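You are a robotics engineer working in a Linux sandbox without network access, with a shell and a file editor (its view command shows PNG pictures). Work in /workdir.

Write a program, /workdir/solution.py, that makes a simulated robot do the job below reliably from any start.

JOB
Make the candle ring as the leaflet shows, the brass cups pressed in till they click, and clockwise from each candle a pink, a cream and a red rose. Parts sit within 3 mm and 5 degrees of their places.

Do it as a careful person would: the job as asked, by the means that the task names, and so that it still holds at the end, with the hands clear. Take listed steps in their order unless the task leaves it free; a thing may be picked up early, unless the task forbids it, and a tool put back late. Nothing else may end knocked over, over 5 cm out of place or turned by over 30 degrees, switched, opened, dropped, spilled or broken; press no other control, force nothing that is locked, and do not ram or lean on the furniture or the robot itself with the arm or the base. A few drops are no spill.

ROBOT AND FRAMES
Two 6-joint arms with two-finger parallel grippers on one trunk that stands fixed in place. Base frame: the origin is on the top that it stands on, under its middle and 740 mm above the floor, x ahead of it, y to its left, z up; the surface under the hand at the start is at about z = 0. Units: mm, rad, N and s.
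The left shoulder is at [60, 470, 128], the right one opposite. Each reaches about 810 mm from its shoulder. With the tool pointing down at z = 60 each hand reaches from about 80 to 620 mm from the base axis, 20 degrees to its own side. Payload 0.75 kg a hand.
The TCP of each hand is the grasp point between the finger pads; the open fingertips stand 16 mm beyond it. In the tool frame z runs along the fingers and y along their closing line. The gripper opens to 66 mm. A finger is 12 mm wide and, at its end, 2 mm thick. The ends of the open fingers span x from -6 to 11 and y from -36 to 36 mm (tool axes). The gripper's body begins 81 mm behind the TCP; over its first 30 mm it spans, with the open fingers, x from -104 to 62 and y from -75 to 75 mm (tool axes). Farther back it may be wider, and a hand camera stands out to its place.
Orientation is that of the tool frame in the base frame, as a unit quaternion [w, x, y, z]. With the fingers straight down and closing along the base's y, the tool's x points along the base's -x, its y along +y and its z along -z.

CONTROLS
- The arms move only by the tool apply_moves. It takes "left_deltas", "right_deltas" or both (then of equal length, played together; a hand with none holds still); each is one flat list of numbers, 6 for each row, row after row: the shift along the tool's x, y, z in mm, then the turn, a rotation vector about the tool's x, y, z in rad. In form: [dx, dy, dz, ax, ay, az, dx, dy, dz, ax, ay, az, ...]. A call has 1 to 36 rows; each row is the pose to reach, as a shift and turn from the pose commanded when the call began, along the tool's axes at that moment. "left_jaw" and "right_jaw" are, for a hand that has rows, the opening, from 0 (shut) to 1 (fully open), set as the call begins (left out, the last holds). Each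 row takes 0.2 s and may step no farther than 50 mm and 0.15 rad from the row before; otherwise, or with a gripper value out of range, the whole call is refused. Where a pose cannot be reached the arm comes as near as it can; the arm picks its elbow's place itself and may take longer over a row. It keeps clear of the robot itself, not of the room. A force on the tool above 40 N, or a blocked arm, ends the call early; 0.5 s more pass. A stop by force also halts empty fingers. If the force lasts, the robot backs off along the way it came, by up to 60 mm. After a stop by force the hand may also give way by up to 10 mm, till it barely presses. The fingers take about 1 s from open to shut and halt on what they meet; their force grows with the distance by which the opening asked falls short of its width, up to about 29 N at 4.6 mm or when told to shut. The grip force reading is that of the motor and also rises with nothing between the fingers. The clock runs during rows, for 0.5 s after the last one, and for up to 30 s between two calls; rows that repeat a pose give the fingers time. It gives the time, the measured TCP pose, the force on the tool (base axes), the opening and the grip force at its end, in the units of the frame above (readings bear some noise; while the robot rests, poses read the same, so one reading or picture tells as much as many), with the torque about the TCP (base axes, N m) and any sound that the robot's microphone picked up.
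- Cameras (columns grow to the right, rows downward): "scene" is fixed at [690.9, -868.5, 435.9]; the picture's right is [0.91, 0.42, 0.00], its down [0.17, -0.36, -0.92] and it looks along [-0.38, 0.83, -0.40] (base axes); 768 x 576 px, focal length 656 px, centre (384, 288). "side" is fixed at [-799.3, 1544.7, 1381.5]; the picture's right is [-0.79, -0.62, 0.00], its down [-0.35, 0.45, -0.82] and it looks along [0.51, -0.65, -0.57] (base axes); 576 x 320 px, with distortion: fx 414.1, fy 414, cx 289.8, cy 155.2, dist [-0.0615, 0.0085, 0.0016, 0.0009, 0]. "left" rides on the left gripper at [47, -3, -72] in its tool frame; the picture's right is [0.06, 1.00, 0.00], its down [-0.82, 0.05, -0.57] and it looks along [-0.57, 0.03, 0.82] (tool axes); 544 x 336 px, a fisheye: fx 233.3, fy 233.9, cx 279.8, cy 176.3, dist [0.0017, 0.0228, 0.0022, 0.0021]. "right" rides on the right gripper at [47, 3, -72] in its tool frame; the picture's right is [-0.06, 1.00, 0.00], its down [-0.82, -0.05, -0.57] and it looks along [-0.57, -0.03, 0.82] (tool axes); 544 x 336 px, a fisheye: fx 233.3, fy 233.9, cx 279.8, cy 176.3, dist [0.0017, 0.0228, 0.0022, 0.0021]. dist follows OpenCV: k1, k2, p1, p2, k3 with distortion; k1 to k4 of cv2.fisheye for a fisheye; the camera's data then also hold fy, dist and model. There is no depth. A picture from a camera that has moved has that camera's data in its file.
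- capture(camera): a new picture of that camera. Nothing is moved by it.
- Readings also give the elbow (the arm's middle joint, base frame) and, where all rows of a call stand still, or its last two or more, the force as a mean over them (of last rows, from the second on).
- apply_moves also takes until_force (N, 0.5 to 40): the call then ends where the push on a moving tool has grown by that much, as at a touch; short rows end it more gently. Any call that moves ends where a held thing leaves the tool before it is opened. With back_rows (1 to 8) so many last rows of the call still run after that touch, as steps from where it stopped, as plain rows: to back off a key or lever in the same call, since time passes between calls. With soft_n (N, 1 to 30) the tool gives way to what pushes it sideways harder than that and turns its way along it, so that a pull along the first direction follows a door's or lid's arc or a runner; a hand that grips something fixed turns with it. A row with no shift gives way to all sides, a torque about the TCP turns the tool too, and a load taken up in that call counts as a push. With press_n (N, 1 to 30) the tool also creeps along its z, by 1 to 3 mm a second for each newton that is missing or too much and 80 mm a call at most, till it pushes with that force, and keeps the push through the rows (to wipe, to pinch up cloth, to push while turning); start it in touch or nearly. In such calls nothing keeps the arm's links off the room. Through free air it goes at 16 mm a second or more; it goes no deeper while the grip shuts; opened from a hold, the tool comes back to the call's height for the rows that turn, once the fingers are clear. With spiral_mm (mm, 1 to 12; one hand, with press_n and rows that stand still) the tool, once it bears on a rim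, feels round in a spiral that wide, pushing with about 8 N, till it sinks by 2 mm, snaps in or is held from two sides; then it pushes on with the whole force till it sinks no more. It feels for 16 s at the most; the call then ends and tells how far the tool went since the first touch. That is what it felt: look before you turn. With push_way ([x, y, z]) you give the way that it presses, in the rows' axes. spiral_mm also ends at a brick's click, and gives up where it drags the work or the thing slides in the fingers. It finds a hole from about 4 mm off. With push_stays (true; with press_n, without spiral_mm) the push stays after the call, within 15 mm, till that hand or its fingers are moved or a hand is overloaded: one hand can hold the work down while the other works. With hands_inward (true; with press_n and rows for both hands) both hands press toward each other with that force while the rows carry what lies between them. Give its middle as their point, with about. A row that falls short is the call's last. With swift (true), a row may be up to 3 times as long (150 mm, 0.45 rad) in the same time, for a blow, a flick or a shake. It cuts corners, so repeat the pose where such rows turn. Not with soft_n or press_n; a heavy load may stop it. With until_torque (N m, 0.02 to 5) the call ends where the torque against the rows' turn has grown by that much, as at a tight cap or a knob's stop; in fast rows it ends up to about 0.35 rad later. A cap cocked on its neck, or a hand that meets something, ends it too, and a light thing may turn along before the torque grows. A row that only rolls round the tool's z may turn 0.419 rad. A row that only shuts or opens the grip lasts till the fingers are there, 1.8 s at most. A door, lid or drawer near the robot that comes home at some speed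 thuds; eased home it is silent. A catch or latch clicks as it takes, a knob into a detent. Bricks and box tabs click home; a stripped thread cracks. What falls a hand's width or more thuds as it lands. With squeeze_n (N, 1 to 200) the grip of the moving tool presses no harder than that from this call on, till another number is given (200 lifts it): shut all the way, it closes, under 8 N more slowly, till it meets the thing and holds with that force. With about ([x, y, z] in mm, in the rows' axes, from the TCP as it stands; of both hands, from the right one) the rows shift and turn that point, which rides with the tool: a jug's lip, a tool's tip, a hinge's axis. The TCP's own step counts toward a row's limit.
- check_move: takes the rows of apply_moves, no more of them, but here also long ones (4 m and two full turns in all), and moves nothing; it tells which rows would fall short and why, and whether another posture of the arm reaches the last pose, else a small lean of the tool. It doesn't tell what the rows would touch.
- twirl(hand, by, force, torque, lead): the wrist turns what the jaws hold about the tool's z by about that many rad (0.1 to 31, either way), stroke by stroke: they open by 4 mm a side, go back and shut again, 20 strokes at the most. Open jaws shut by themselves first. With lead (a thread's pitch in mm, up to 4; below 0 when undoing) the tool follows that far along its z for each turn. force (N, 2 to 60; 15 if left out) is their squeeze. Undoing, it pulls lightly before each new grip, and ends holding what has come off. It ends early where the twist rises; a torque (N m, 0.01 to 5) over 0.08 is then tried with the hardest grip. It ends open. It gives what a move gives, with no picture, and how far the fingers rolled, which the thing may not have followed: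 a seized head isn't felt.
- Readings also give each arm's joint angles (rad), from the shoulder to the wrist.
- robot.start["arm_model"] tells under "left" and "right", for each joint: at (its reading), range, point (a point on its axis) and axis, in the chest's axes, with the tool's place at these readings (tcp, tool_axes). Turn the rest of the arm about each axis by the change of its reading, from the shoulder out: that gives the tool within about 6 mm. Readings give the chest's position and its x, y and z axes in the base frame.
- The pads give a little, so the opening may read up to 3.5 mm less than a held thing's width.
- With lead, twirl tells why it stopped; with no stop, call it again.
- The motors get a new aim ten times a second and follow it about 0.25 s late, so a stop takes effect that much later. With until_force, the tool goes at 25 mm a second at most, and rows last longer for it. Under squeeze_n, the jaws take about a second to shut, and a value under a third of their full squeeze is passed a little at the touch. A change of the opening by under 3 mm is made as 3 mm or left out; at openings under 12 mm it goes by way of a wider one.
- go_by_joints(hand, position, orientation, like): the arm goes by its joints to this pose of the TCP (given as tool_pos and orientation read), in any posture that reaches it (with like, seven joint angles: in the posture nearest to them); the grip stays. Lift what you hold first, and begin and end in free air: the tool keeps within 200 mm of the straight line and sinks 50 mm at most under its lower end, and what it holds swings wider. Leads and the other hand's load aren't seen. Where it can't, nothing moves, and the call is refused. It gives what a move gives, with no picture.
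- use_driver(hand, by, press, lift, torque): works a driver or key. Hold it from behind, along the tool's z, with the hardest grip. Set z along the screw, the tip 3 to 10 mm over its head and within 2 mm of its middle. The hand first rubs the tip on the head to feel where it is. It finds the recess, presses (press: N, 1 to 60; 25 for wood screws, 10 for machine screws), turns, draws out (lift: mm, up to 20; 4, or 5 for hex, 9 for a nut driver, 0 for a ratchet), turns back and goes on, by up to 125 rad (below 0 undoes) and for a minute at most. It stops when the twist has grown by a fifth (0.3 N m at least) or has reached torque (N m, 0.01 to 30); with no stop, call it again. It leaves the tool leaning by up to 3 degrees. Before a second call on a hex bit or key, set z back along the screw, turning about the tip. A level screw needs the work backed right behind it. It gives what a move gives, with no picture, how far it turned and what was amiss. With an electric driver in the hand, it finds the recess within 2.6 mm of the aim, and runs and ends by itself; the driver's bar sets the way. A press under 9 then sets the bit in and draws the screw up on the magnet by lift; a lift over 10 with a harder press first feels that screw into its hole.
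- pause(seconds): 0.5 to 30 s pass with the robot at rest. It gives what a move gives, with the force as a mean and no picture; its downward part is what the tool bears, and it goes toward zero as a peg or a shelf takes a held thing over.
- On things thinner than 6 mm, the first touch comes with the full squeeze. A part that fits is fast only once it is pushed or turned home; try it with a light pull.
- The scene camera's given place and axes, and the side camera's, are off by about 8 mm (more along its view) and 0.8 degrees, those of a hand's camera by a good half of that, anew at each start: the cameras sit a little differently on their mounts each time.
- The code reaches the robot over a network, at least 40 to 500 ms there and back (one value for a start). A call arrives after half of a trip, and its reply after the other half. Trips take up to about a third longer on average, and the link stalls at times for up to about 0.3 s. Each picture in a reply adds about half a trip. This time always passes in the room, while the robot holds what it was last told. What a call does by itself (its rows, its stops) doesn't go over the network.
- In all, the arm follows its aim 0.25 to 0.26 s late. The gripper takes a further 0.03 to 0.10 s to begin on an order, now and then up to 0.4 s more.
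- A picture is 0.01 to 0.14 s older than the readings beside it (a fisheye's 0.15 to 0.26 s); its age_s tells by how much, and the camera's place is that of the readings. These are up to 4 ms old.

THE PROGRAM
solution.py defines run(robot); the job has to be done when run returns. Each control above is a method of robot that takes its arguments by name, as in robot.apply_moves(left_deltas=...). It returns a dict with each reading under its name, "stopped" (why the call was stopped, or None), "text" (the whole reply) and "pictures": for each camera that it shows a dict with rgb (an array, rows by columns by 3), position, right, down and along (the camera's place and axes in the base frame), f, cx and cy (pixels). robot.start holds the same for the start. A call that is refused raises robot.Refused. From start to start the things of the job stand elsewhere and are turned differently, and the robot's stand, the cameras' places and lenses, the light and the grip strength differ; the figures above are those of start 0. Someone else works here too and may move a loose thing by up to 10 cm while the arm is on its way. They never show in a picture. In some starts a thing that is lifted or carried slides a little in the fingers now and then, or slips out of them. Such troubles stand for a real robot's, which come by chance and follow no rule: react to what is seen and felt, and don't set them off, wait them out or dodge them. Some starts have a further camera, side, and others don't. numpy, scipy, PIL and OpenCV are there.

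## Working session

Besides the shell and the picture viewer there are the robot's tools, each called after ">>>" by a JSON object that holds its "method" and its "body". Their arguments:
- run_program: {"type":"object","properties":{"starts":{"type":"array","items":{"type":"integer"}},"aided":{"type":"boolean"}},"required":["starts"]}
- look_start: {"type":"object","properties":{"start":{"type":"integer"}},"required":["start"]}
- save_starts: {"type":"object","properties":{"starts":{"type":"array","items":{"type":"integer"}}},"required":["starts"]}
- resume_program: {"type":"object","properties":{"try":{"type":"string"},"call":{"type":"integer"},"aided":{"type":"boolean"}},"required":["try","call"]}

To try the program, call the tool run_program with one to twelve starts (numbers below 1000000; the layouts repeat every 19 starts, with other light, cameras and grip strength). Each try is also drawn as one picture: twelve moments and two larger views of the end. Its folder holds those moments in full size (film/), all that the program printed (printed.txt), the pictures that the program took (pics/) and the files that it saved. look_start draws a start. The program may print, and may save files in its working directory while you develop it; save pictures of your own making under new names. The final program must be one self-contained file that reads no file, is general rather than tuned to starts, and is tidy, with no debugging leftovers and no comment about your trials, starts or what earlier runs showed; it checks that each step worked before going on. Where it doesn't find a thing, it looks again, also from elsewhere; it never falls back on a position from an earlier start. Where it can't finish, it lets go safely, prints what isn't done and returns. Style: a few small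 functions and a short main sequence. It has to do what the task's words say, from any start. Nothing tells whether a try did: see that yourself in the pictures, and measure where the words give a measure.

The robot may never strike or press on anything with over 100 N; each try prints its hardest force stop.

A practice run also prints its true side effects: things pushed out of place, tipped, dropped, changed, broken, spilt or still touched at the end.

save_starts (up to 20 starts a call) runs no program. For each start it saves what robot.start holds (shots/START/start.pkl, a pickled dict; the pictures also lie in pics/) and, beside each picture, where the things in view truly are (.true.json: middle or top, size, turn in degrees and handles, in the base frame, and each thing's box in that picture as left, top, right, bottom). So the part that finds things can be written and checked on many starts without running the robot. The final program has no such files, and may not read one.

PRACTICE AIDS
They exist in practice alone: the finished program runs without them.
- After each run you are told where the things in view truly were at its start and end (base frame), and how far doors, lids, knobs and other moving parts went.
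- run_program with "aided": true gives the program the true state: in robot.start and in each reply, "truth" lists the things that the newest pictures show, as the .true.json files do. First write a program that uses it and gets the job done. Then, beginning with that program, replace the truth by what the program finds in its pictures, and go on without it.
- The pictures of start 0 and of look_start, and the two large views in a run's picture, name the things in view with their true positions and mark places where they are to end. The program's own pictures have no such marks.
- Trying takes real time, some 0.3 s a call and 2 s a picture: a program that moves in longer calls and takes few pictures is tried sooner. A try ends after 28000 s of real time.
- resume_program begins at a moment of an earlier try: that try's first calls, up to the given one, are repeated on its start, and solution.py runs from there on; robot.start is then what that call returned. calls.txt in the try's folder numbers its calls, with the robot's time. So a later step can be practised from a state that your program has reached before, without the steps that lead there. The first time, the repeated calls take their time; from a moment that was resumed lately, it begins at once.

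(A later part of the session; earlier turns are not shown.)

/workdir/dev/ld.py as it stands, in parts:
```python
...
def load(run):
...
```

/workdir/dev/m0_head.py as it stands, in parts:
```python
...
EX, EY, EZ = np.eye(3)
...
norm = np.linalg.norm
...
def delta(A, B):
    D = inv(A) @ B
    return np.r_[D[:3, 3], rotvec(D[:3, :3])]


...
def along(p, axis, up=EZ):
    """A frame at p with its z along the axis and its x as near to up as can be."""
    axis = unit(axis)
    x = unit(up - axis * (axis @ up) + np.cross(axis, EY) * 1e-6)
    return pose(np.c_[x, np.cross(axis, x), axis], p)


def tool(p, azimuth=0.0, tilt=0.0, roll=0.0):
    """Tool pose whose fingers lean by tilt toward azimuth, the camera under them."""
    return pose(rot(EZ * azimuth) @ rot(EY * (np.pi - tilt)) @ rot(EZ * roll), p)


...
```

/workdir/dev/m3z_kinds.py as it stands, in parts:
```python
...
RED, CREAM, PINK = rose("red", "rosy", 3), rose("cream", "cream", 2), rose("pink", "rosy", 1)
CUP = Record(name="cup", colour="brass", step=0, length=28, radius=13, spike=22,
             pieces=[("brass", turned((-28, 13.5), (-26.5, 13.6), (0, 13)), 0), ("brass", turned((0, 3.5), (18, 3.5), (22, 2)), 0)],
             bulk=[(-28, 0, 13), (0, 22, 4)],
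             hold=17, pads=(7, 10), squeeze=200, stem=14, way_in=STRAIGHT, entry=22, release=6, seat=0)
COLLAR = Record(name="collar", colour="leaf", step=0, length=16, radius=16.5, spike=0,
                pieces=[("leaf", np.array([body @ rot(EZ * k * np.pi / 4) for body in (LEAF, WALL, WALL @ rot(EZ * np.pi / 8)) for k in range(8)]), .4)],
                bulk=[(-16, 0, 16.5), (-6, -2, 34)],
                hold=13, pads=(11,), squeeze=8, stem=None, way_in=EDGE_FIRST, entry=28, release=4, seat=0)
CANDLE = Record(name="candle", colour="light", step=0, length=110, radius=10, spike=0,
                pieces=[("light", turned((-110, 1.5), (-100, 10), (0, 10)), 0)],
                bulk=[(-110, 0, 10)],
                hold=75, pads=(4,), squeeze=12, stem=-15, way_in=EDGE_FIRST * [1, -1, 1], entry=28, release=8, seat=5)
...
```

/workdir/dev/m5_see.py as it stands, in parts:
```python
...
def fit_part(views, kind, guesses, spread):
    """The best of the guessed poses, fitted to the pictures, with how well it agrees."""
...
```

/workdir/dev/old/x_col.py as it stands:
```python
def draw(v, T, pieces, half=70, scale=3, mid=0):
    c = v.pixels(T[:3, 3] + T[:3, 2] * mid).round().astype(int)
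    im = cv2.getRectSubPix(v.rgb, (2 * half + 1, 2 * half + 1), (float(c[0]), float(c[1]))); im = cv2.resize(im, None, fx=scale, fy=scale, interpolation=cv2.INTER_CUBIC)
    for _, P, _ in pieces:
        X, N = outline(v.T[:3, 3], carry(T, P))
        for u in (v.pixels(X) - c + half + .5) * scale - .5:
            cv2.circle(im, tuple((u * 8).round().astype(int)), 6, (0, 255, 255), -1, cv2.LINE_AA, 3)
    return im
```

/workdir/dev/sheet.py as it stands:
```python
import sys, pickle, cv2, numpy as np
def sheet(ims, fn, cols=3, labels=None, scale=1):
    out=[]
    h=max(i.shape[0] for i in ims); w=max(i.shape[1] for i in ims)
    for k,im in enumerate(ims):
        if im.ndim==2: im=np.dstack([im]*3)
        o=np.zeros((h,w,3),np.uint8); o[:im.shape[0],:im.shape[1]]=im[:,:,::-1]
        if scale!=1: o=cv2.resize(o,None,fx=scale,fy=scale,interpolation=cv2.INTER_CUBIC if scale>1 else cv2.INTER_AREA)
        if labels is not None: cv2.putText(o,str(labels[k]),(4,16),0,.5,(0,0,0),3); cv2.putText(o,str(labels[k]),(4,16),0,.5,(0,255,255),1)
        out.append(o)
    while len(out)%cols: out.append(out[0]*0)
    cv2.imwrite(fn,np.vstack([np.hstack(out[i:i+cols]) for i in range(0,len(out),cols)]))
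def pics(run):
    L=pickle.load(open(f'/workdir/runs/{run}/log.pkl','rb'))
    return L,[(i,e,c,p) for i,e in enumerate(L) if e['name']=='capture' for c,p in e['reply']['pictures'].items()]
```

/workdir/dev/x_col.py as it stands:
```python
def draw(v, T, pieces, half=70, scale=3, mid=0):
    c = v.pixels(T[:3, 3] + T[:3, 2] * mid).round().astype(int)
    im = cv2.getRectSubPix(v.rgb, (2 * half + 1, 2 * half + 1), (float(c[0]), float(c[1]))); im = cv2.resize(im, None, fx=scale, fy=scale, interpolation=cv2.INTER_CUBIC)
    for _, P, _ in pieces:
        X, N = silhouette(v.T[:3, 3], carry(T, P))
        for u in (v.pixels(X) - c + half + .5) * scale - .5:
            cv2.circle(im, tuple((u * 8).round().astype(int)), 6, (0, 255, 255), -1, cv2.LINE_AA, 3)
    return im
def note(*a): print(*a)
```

View /workdir/runs/019_start0/film.png

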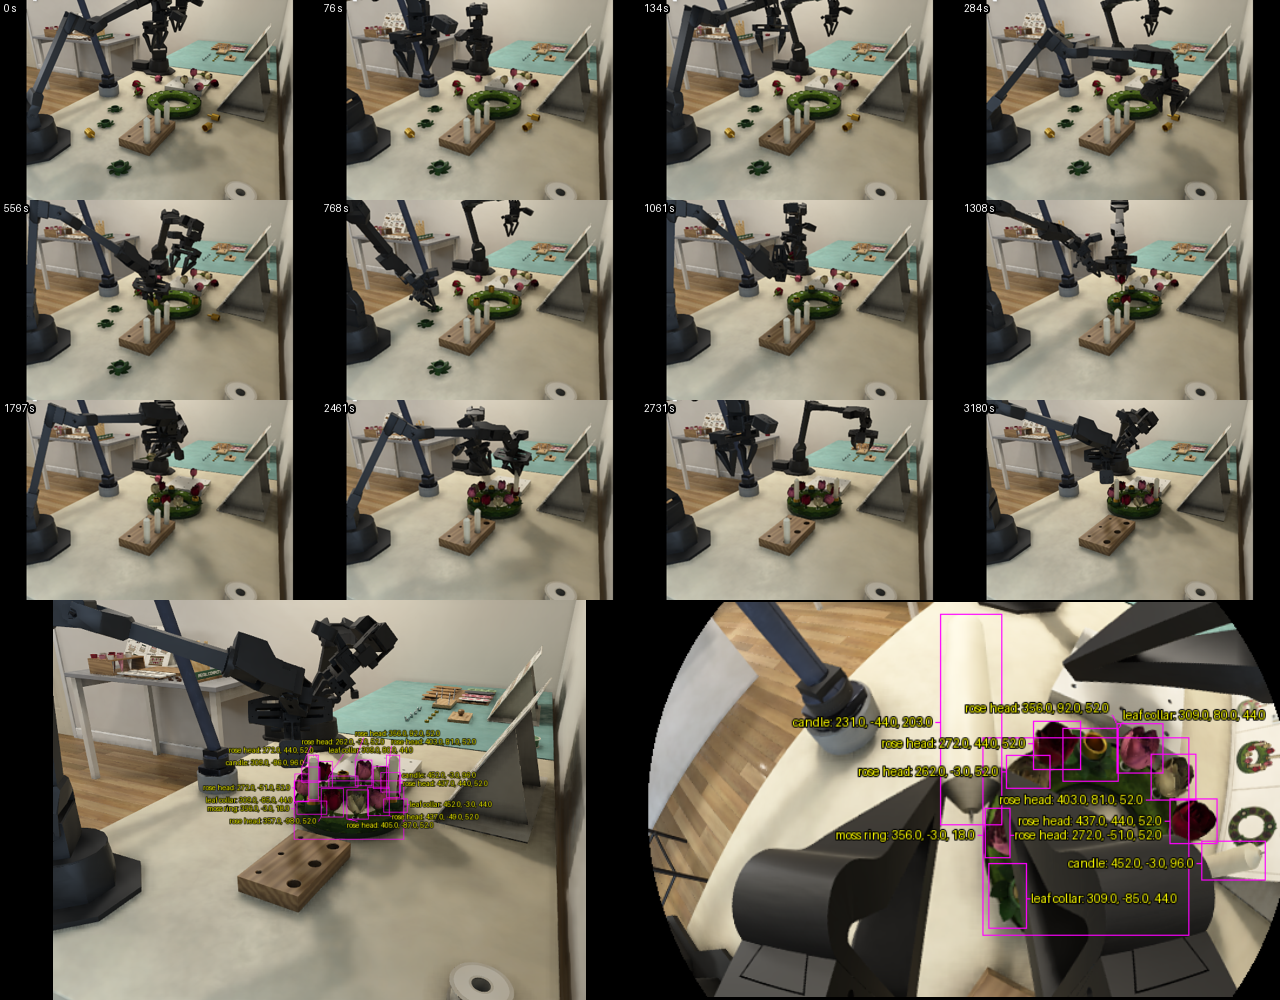

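```bash
cd /workdir; ls -l --time-style=+%H:%M runs/018_start0 runs/019_start0 runs/019_start1 | awk '{print $6,$7,$5}' | grep "solution\|log\|printed"; ls -l --time-style=+%H:%M solution.py; grep -c check_move runs/019_start*/calls.txt; P="grep -v plate\|loose\|check\|ease"; $P runs/019_start1/printed.txt | cut -c1-150 | awk '$1>=318 && $1<=380 || $1>=508 && $1<=548 || $1>=818 && $1<=940 || $1>=1144 && $1<=1335 || $1>=1494 && $1<=1650'
```

```text
09:39 log.pkl 152785815
09:39 printed.txt 32263
09:14 solution.py 64258
10:35 log.pkl 199320705
10:35 printed.txt 65785
09:46 solution.py 67452
10:35 log.pkl 240573736
10:35 printed.txt 71262
09:46 solution.py 67452
-rw-r--r-- 1 agent agent 67452 09:46 solution.py
runs/019_start0/calls.txt:304
runs/019_start1/calls.txt:370
318    ring 2 089ab6789ab [ 0.19  0.48 -0.2 ] miss [0.9 0.3 0.7 0.1 0.8 0.5 0.  0.8 1.1 0.2 0.7]
318     offset [0.45 0.46] [-0.19 -0.34 -0.05] [-0.03 -0.  ]
318 == collar 0 t=581 [381.86  -3.06  -0.03]
328   pick right [ 160.45 -277.98    8.04] room 9.0 gap 51 agree [0.74 0.74] change [ 0.6   0.03 -0.2   0.    0.04  0.  ]
333     at [-0.04  1.4  -0.2  -0.    0.    0.  ] room 9.0 gap 51
335     gap 33.8
340    ring 2 01234ab [ 0.44  0.28 -0.24] miss [0.5 1.1 0.6 0.1 0.4 0.1 0.5]
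345    ring 2 0789a01234ab [-0.27 -0.18  0.36] miss [0.1 0.2 0.8 0.6 0.4 0.4 1.  0.6 0.1 0.5 0.4 0.7]
345     measure [0.69 0.68] change [-2.89  0.03 -1.06  0.01 -0.06 -0.  ] held [12.05 -0.   19.4 ] 0.60
351     lag [ 1.98  2.14 11.36]
355    ring 2 012345ab [ 0.15 -0.11 -0.05] miss [1.  0.5 0.3 0.1 0.5 0.2 0.5 0.3]
360    ring 2 09ab012345ab [-0.13  0.22  0.06] miss [0.7 0.2 0.3 0.  1.1 0.7 0.3 0.  0.5 0.3 0.5 0.5]
360     measure [0.49 0.45] change [-2.36  0.45 -0.3   0.03 -0.17  0.  ] held [13.74 -0.43 17.73] 0.65
365     lag [2.13 2.33 8.95]
369    ring 2 04568b [-0.26 -0.78  0.15] miss [0.6 0.5 0.1 0.3 1.  0.1]
374    ring 2 0b024568b [0.11 0.23 0.21] miss [0.7 0.2 0.8 0.3 0.5 0.1 0.2 1.1 0.2]
374     measure [0.5  0.51] change [-1.23 -0.29 -0.34 -0.06 -0.25  0.01] held [14.32 -0.14 16.59] 0.83
508    ring 2 789a67823456789a [ 0.28  0.46 -0.26] miss [0.5 1.3 0.5 0.4 0.3 1.1 0.6 0.3 0.4 0.9 0.3 0.1 0.1 0.9 0.2 0.1]
508 == collar 0 t=900 [382.19  -2.95  -0.02]
517   pick right [ 262.52 -196.95    7.82] room 9.0 gap 51 agree [0.69 0.56] change [-0.14 -0.16 -0.21 -0.01 -0.01 -0.  ]
520     at [ 0.4  -0.5  -1.58 -0.    0.01 -0.  ] room 9.0 gap 51
522     gap 32.9
527    ring 2 012345678ab [-0.09 -0.27 -0.01] miss [1.  0.2 0.3 0.3 0.9 0.1 0.2 0.1 1.  0.3 0.1]
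532    ring 2 0ab012345678ab [0.09 0.18 0.13] miss [0.4 0.4 0.  1.1 0.2 0.1 0.4 0.8 0.1 0.3 0.2 1.2 0.2 0.2]
532     measure [0.8  0.44] change [ 0.73 -1.15  1.57  0.06  0.02  0.  ] held [11.14  0.39 23.89] 0.59
537     lag [ 0.26 -0.27  2.87]
538     lag [0.63 1.35 5.57]
542     offset [0.04 0.43] [ 3.62 -4.25 -0.3 ] [-0.08  0.01]
548    ring 2 01ab01345678ab [0.59 0.18 0.45] miss [0.6 0.1 0.4 0.1 1.1 0.3 0.  0.7 0.3 0.1 0.2 0.9 0.3 0.3]
548     offset [0.53 0.41] [-0.54 -0.22  0.64] [-0. -0.]
548 == collar 4 t=978 [382.78  -2.86  -0.02]
818    ring 2 4589ab456 [-0.24 -0.24 -0.34] miss [1.  0.3 1.2 0.5 0.4 0.2 0.4 0.4 0.6]
818     offset [0.51 0.62] [-1.46 -2.1  -2.37] [0.01 0.01]
818 == red rose 11 t=1364 [382.56  -2.39  -0.02]
933   pick right [158.34 -90.91  22.04] room 9.0 gap 59 agree [0. 0.] change [-0. -0.  0. -0.  0.  0.]
1144 == cream rose 2 t=1738 [383.11  -2.43  -0.02]
1255   pick right [149.85 -18.56  23.6 ] room 9.0 gap 59 agree [0.92 0.48] change [-6.84 -7.57  4.13  0.12 -0.16  0.02]
1259     at [ 0.22 -1.51 -0.4   0.   -0.   -0.  ] room 9.0 gap 59
1262     gap 36.4
1270     measure [0.43 0.51] change [ 3.33  2.75 -1.81 -0.06  0.17  0.01] held [-17.47  -2.82   8.82] -1.20
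1275     hand_over left 3.9
1281     regrip [0.4] [ 0.03  0.61  0.19 -0.02 -0.    0.  ]
1284     hand_over right 40.9
1292     measure [0.46 0.63] change [ 0.88  0.27 -2.43 -0.02 -0.04 -0.  ] held [15.35 -0.57 20.18] 0.60
1295    ring 2 012456 [-0.71 -0.14  0.08] miss [0.7 0.4 0.5 0.5 0.1 0.2]
1300    ring 2 019a012456 [ 0.21  0.16 -0.19] miss [0.7 0.3 0.4 0.4 0.8 0.3 0.6 0.1 0.3 0.1]
1300     measure [0.27 0.88] change [ 0.53 -1.38  1.17  0.11  0.06 -0.  ] held [16.44 -1.93 20.91] 0.56
1304     lag [2.51 2.31 6.58]
1311     measure [0.49 0.46] change [ 0.17  1.02  0.68 -0.11  0.03  0.  ] held [17.02 -0.97 21.44] 0.62
1314    ring 2 01245 [-0.46  0.21  0.35] miss [0.6 0.5 0.5 0.7 0.1]
1319    ring 2 01a01245 [ 0.53 -0.04 -0.54] miss [0.9 0.3 0.5 1.  0.4 0.5 0.5 0.5]
1319     measure [0.33 0.82] change [-3.19  0.68  2.03  0.03 -0.04 -0.  ] held [15.72 -0.27 24.98] 0.65
1324     lag [1.06 1.02 0.28]
1325     lag [0.96 0.67 0.63]
1329     offset [0.18 0.55] [ 1.97 -0.94  0.7 ] [-0.02 -0.03]
1335    ring 2 09a0145 [0.13 0.02 0.13] miss [1.  0.2 0.5 1.  0.2 0.7 0.3]
1335     offset [0.34 0.43] [ 2.31 -0.89 -2.44] [-0.01 -0.  ]
1335 == cream rose 6 t=1913 [382.81  -2.22  -0.02]
1494    ring 2 014089 [-0.04 -0.22 -0.32] miss [0.5 0.  0.2 0.3 0.3 0.1]
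1494     offset [0.41 0.54] [-3.11  0.89 -3.18] [ 0.05 -0.  ]
1494 == pink rose 1 t=2173 [382.71  -2.76  -0.02]
1508   pick left [334.44 187.51  66.11] room 9.0 gap 59 agree [0.44 0.5 ] change [ 5.36  2.51 -1.   -0.08  0.25 -0.01]
1511     at [ 0.12  0.36  0.58 -0.    0.    0.  ] room 9.0 gap 59
1514     gap 36.1
1523     measure [0.51 0.81] change [-6.55 -1.57 -2.02  0.14 -0.32 -0.01] held [ 8.46  2.6  23.9 ] 0.60
1528     hand_over right 3.5
1533     regrip [0.52] [ 0.19  0.13 -0.28  0.04 -0.01  0.  ]
1536     hand_over left 42.1
1544     measure [0.57 0.77] change [ 1.37  1.34 -0.23 -0.01  0.02  0.  ] held [17.09  1.52 20.94] 0.60
1547    ring 2 01 [ 1.22  2.28 -2.47] miss [0.7 0.2]
1553    ring 2 401 [-0.45 -1.93  1.95] miss [0.4 0.7 0.6]
1553     measure [0.55 0.36] change [ 3.94 -1.55 -0.19  0.02  0.19  0.  ] held [20.2  -0.03 18.51] 0.62
1559    settle [-0.11  0.78 -1.56 -0.05  0.38  0.35]
1561     lag [ 1.42 -1.19  3.86]
1562     lag [ 1.22 -0.03  2.21]
1566     offset [0.08 0.15] [ 1.14 -2.39  0.95] [ 0.   -0.03]
1574     measure [0.47 0.57] change [ -2.36   2.14 -10.33   0.03  -0.24  -0.  ] held [11.12  2.24 13.1 ] 0.81
1579     hand_over right 3.7
1584     regrip [0.52] [-0.5  -1.04 -1.14 -0.01  0.01 -0.  ]
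1588     hand_over left 40.4
1596     measure [0.54 0.72] change [ 1.5   0.54 -1.92 -0.01 -0.05 -0.  ] held [15.44  1.86 20.28] 0.59
1602     measure [0.55 0.77] change [ 0.33 -0.04 -0.25 -0.   -0.01 -0.01] held [15.59  1.82 19.9 ] 0.54
1608     measure [0.54 0.81] change [ 0.06 -0.06 -0.34 -0.    0.   -0.01] held [15.47  1.75 19.58] 0.53
1614     measure [0.53 0.81] change [-0.25  0.01  0.19  0.    0.01 -0.01] held [15.35  1.77 19.87] 0.53
1620     measure [0.51 0.78] change [ 0.3   0.04  0.41 -0.    0.02 -0.  ] held [15.82  1.81 20.07] 0.54
1630     measure [0.53 0.8 ] change [ 0.27 -0.02 -0.67  0.   -0.03 -0.01] held [15.69  1.77 19.36] 0.56
1635     hand_over right 3.6
1640     regrip [0.52] [ 0.14 -0.04  0.05  0.01 -0.01 -0.  ]
1643     hand_over left 40.3
```

```bash
cd /workdir; grep "loose" runs/019_start1/printed.txt | sed -n '2,3p' | tr ';' '\n' | grep "red"; grep "measure\|offset\|==" runs/019_start0/printed.txt | awk '$1>=565 && $1<1400' | cut -c1-125 | sed 's/  */ /g' | grep -A1 -B2 offset | grep -v "^--" | grep -v "==" | head -40; cd dev; cat > hv.py <<'E'
# hv.py RUN n ... : for the two captures before call n draw the held part: prior (left) and fit (right)
from ld import *
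KINDS={k.name:k for k in (CUP,COLLAR,CANDLE,RED,CREAM,PINK)}
run=sys.argv[1]; D=load(run); V=D['V']; ims=[];lab=[]
for n in map(int,sys.argv[2:]):
    idx=[i for i in sorted(V) if i<n][-2:]
    own=[i for i in idx if D['log'][i]['held']][0]; name,H=D['log'][own]['held']; kind=KINDS[name]; hand=V[own].tool
    views=[V[own]]+[V[i] for i in idx if i!=own]
    f=fit_part(views,kind,[hand@H],[6,6,6,.2,.2,.1])
    print(n,f.agree,delta(hand@H,f.T))
    for v in views:
        mid=(kind.spike-kind.length)/2; h=int((kind.length+kind.spike+30)*.55*233/norm(v.T[:3,3]-f.T[:3,3]-f.T[:3,2]*mid)); h=min(h,120)
        ims+= [cv2.resize(draw(v,T,kind.pieces,h,360/(2*h+1),mid),(360,360)) for T in (hand@H,f.T)]; lab+=[f'{v.i} {v.arm.side} prior','fit']
sheet(ims,'/workdir/v/a.png',4,lab)
E
python hv.py 019_start1 345 1300 1319 1553
```

```text
508 loose red rose [158. -91.  22.] 1.52
 red rose [213.  48.  20.] 1.46
 red rose [413. 338.  67.] 1.11
 red rose [ 144. -185.   21.] 1.43
565 offset [0.49 0.51] [-0.04 0.96 -0.35] [-0. 0.04]
647 measure [0.6 0.81] change [ 1.19 0.06 2.28 -0.01 -0.01 0.01] held [18.69 -0.11 24.07] 0.60
655 measure [0.56 0.69] change [0.36 0.25 1.09 0.01 0.01 0. ] held [19.6 0.15 24.76] 0.60
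663 offset [0.41 0.41] [-0.92 0.75 0.01] [-0.01 -0.03]
669 offset [0.48 0.49] [ 0.79 0.9 -1.06] [-0.02 -0.01]
860 measure [0.61 0.79] change [ 1.37 1.06 -0.32 -0.02 0. 0. ] held [16.13 1.18 21.98] 0.59
868 measure [0.71 0.82] change [-0.43 -0.04 1.63 0.02 0.02 0. ] held [16.68 1.15 23.57] 0.59
877 offset [0.42 0.41] [ 0.17 1.23 -1.13] [ 0. -0.03]
883 offset [0.43 0.53] [-2.74 0.47 -1.92] [ 0.01 -0.04]
926 measure [0.63 0.86] change [0.14 1.13 1.63 0.01 0. 0.01] held [16.52 1.14 23.95] 0.59
934 measure [0.58 0.89] change [ 1.36 0.05 -0.89 -0. 0.01 0. ] held [17.15 1.21 22.46] 0.59
941 offset [0.43 0.53] [ 0.38 0.08 -0.61] [-0.01 0.01]
947 offset [0.54 0.55] [-2.94 0.39 -2.33] [ 0.05 -0.02]
970 measure [0.66 0.81] change [-0.96 0.36 -3.19 -0.04 -0.04 -0. ] held [18.7 0.94 18.78] 0.81
978 measure [0.52 0.86] change [-1.01 0.27 1.52 0.01 0.01 0. ] held [19.99 2.01 19.56] 0.84
988 offset [0.06 0.56] [-0.13 0.37 -0.8 ] [ 0. -0.01]
994 offset [0.2 0.57] [ 0.43 -1.16 -1.75] [-0. 0.]
1038 measure [0.72 0.89] change [ 1.28 0.05 1.88 -0.01 0.01 0.02] held [17.59 0.95 23.07] 0.60
1046 measure [0.51 0.77] change [-0.18 0.28 3.06 -0.03 0.02 -0. ] held [19.2 1.27 25.67] 0.61
1054 offset [0.22 0.43] [-0.06 0.75 0.09] [-0.01 -0.01]
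1060 offset [0.38 0.43] [ 0.99 1.23 -2.49] [-0.01 -0. ]
1138 measure [0.7 0.79] change [ 1.9 0.11 -0.62 -0.01 -0.01 0.01] held [17.09 -0.03 19.89] 0.60
1146 measure [0.39 0.75] change [-0.16 0.34 0.87 0.03 -0. 0.01] held [17.44 0.33 20.7 ] 0.60
1154 offset [0.43 0.38] [-1.27 1.55 -2.67] [ 0.02 -0. ]
1160 offset [0.35 0.46] [-1.02 2.31 -1.89] [ 0.02 -0.02]
1220 measure [0.65 0.81] change [-0.39 0.16 -0.03 0. 0.01 0.01] held [14.26 1.82 23.03] 0.61
1229 measure [0.55 0.38] change [ 1.93 -1.16 1.49 0.03 0.04 0. ] held [16.68 0.63 23.09] 0.62
1242 offset [0.47 0.39] [-0.25 -0.12 1.29] [ 0. -0.02]
1248 offset [0.56 0.55] [-2.11 2. -0.82] [ 0.03 -0. ]
1296 measure [0.69 0.75] change [ 1.62 -0.13 -0.42 -0.03 -0. 0.01] held [15.58 -0.22 21.6 ] 0.59
1304 measure [0.69 0.57] change [ 1.18 2.44 2.15 0.08 -0.01 -0. ] held [17.69 2.3 22.68] 0.59
1312 offset [0.33 0.55] [ 0.06 -0.38 -0.22] [0.01 0. ]
1318 offset [0.41 0.55] [-2.94 -0.29 -3.09] [ 0.05 -0.03]
1361 measure [0.62 0.81] change [ 2.22 1.2 -0.73 -0.01 -0.01 0.01] held [17.65 1.43 20.33] 0.60
1369 measure [0.38 0.86] change [-0.72 0.55 1.23 -0.05 0.03 0.01] held [17.72 1.98 21.75] 0.59
1377 offset [0.49 0.41] [-0.01 1.02 -1.5 ] [-0.02 0.01]
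1383 offset [0.54 0.48] [-1.6 0.6 -2.38] [-0.02 -0.02]
345 [0.69 0.67] [-2.92  0.01 -1.12  0.01 -0.06 -0.01]
1300 [0.27 0.88] [ 0.54 -1.38  1.17  0.11  0.06 -0.  ]
1319 [0.33 0.82] [-3.17  0.66  2.16  0.03 -0.04 -0.  ]
1553 [0.47 0.46] [ 1.27 -1.65 -0.6  -0.    0.03 -0.  ]
```

View /workdir/v/a.png

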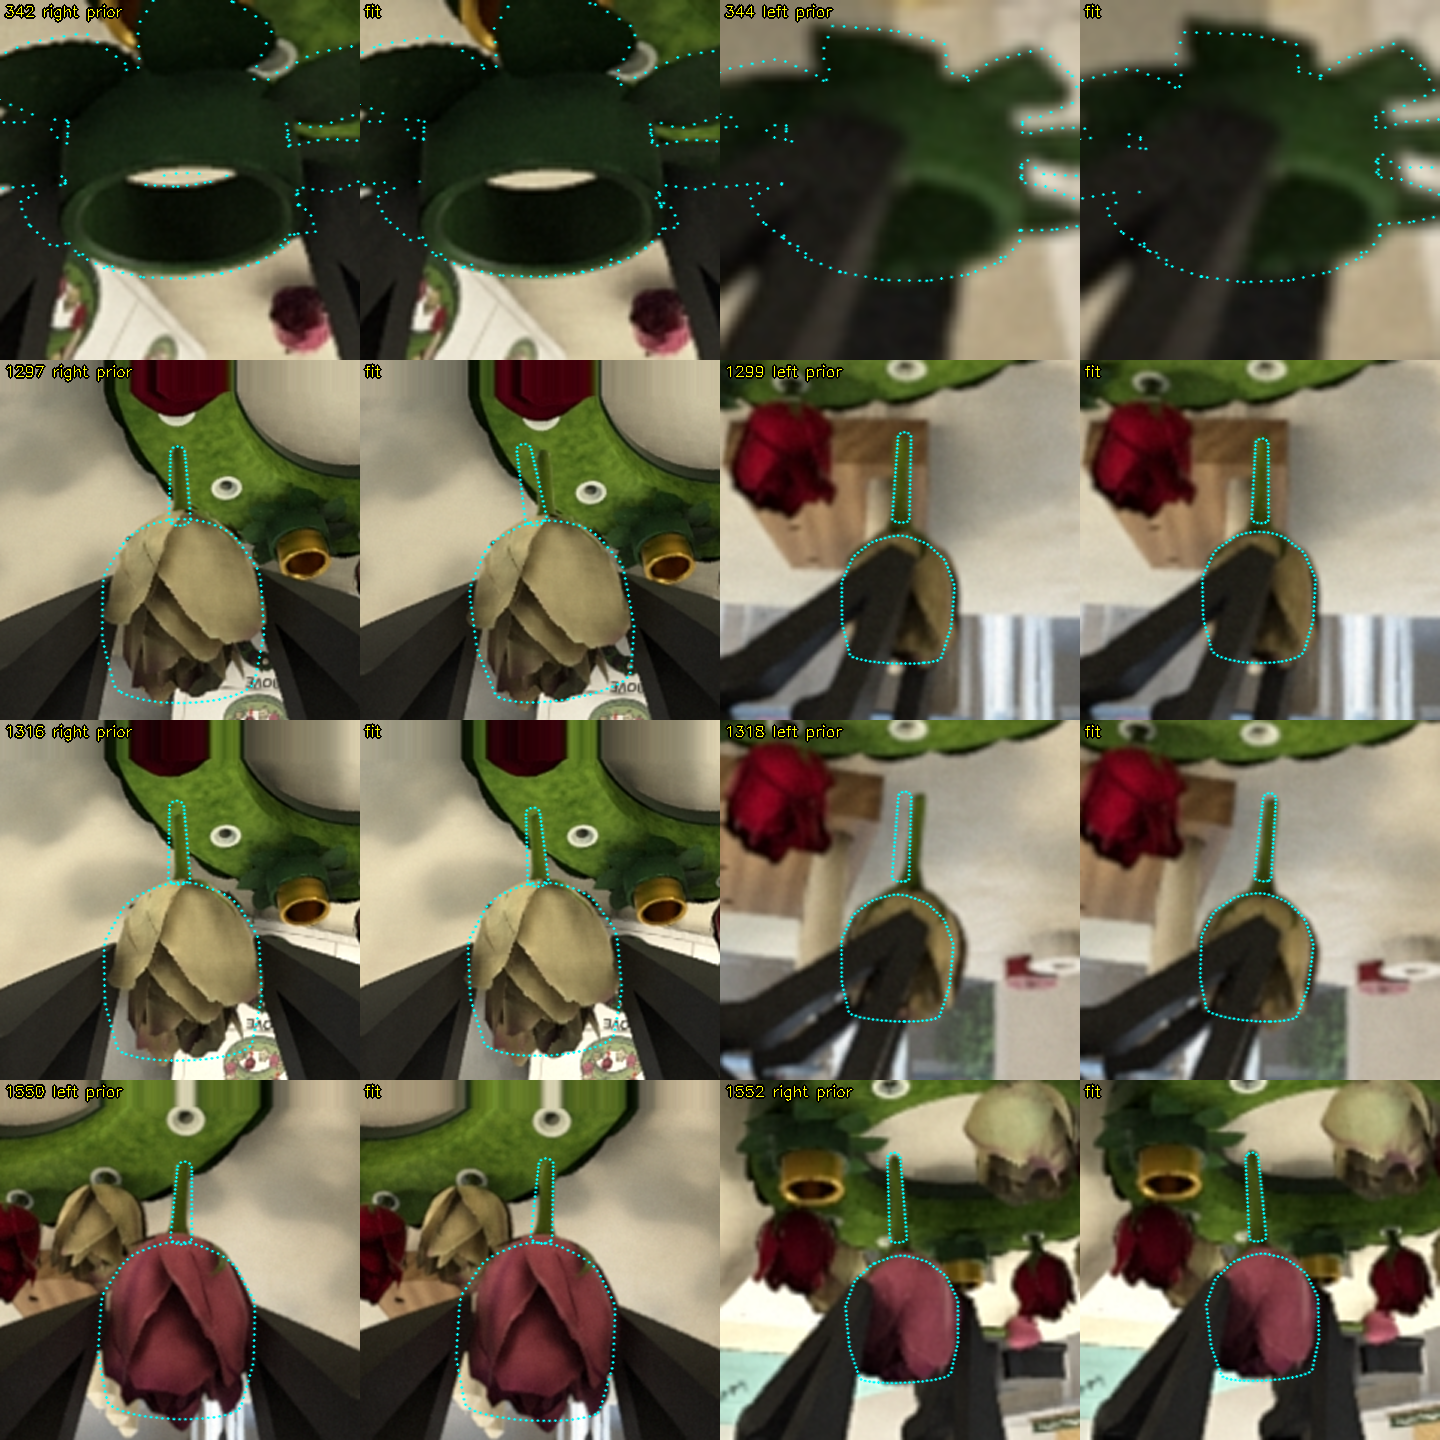

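```bash
cd /workdir/dev; cat > c5.py <<'E'
from ld import *
ims=[];lab=[]
def add(v,T):
    im=draw(v,T,CANDLE.pieces,135,1.3,-55); ims.append(cv2.resize(im,(360,360))); lab.append(f'{v.i} {v.arm.side}')
for run,picks,helds in (('019_start0',[(1502,[396.6,-337.4,6])],[1729,1480]),('019_start1',[(2122,[425.1,-345,6])],[2039,2098])):
    D=load(run); V=D['V']
    for n,p in picks:
        views=[V[i] for i in sorted(V) if i<n][-2:]
        f=fit_part(views,CANDLE,[along(np.array(p),-EZ)],[6,6,6,.04,.04,.1]); print(n,f.agree,f.T[:3,3])
        for v in views: add(v,f.T)
    for n in helds:
        idx=[i for i in sorted(V) if i<n][-2:]
        own=[i for i in idx if D['log'][i]['held']][0]; H=D['log'][own]['held'][1]; views=[V[own]]+[V[i] for i in idx if i!=own]
        f=fit_part(views,CANDLE,[V[own].tool@H],[6,6,6,.2,.2,.1]); print(n,f.agree,delta(V[own].tool@H,f.T))
        for v in views: add(v,f.T)
sheet(ims,'/workdir/v/a.png',4,lab)
E
python c5.py
```

```text
1502 [0.28 0.52] [ 396.03 -337.68    7.81]
1729 [0.09 0.58] [ 1.84 -0.47 -1.59  0.02  0.01 -0.  ]
1480 [0.65 0.1 ] [ 0.1   0.07  0.03 -0.04 -0.02 -0.  ]
2122 [0.33 0.21] [ 425.5  -345.19    7.35]
2039 [0.6  0.19] [-0.75 -2.7  -1.87  0.02 -0.02  0.01]
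2098 [0.67 0.52] [-0.55 -1.17 -0.3   0.01 -0.   -0.05]
```

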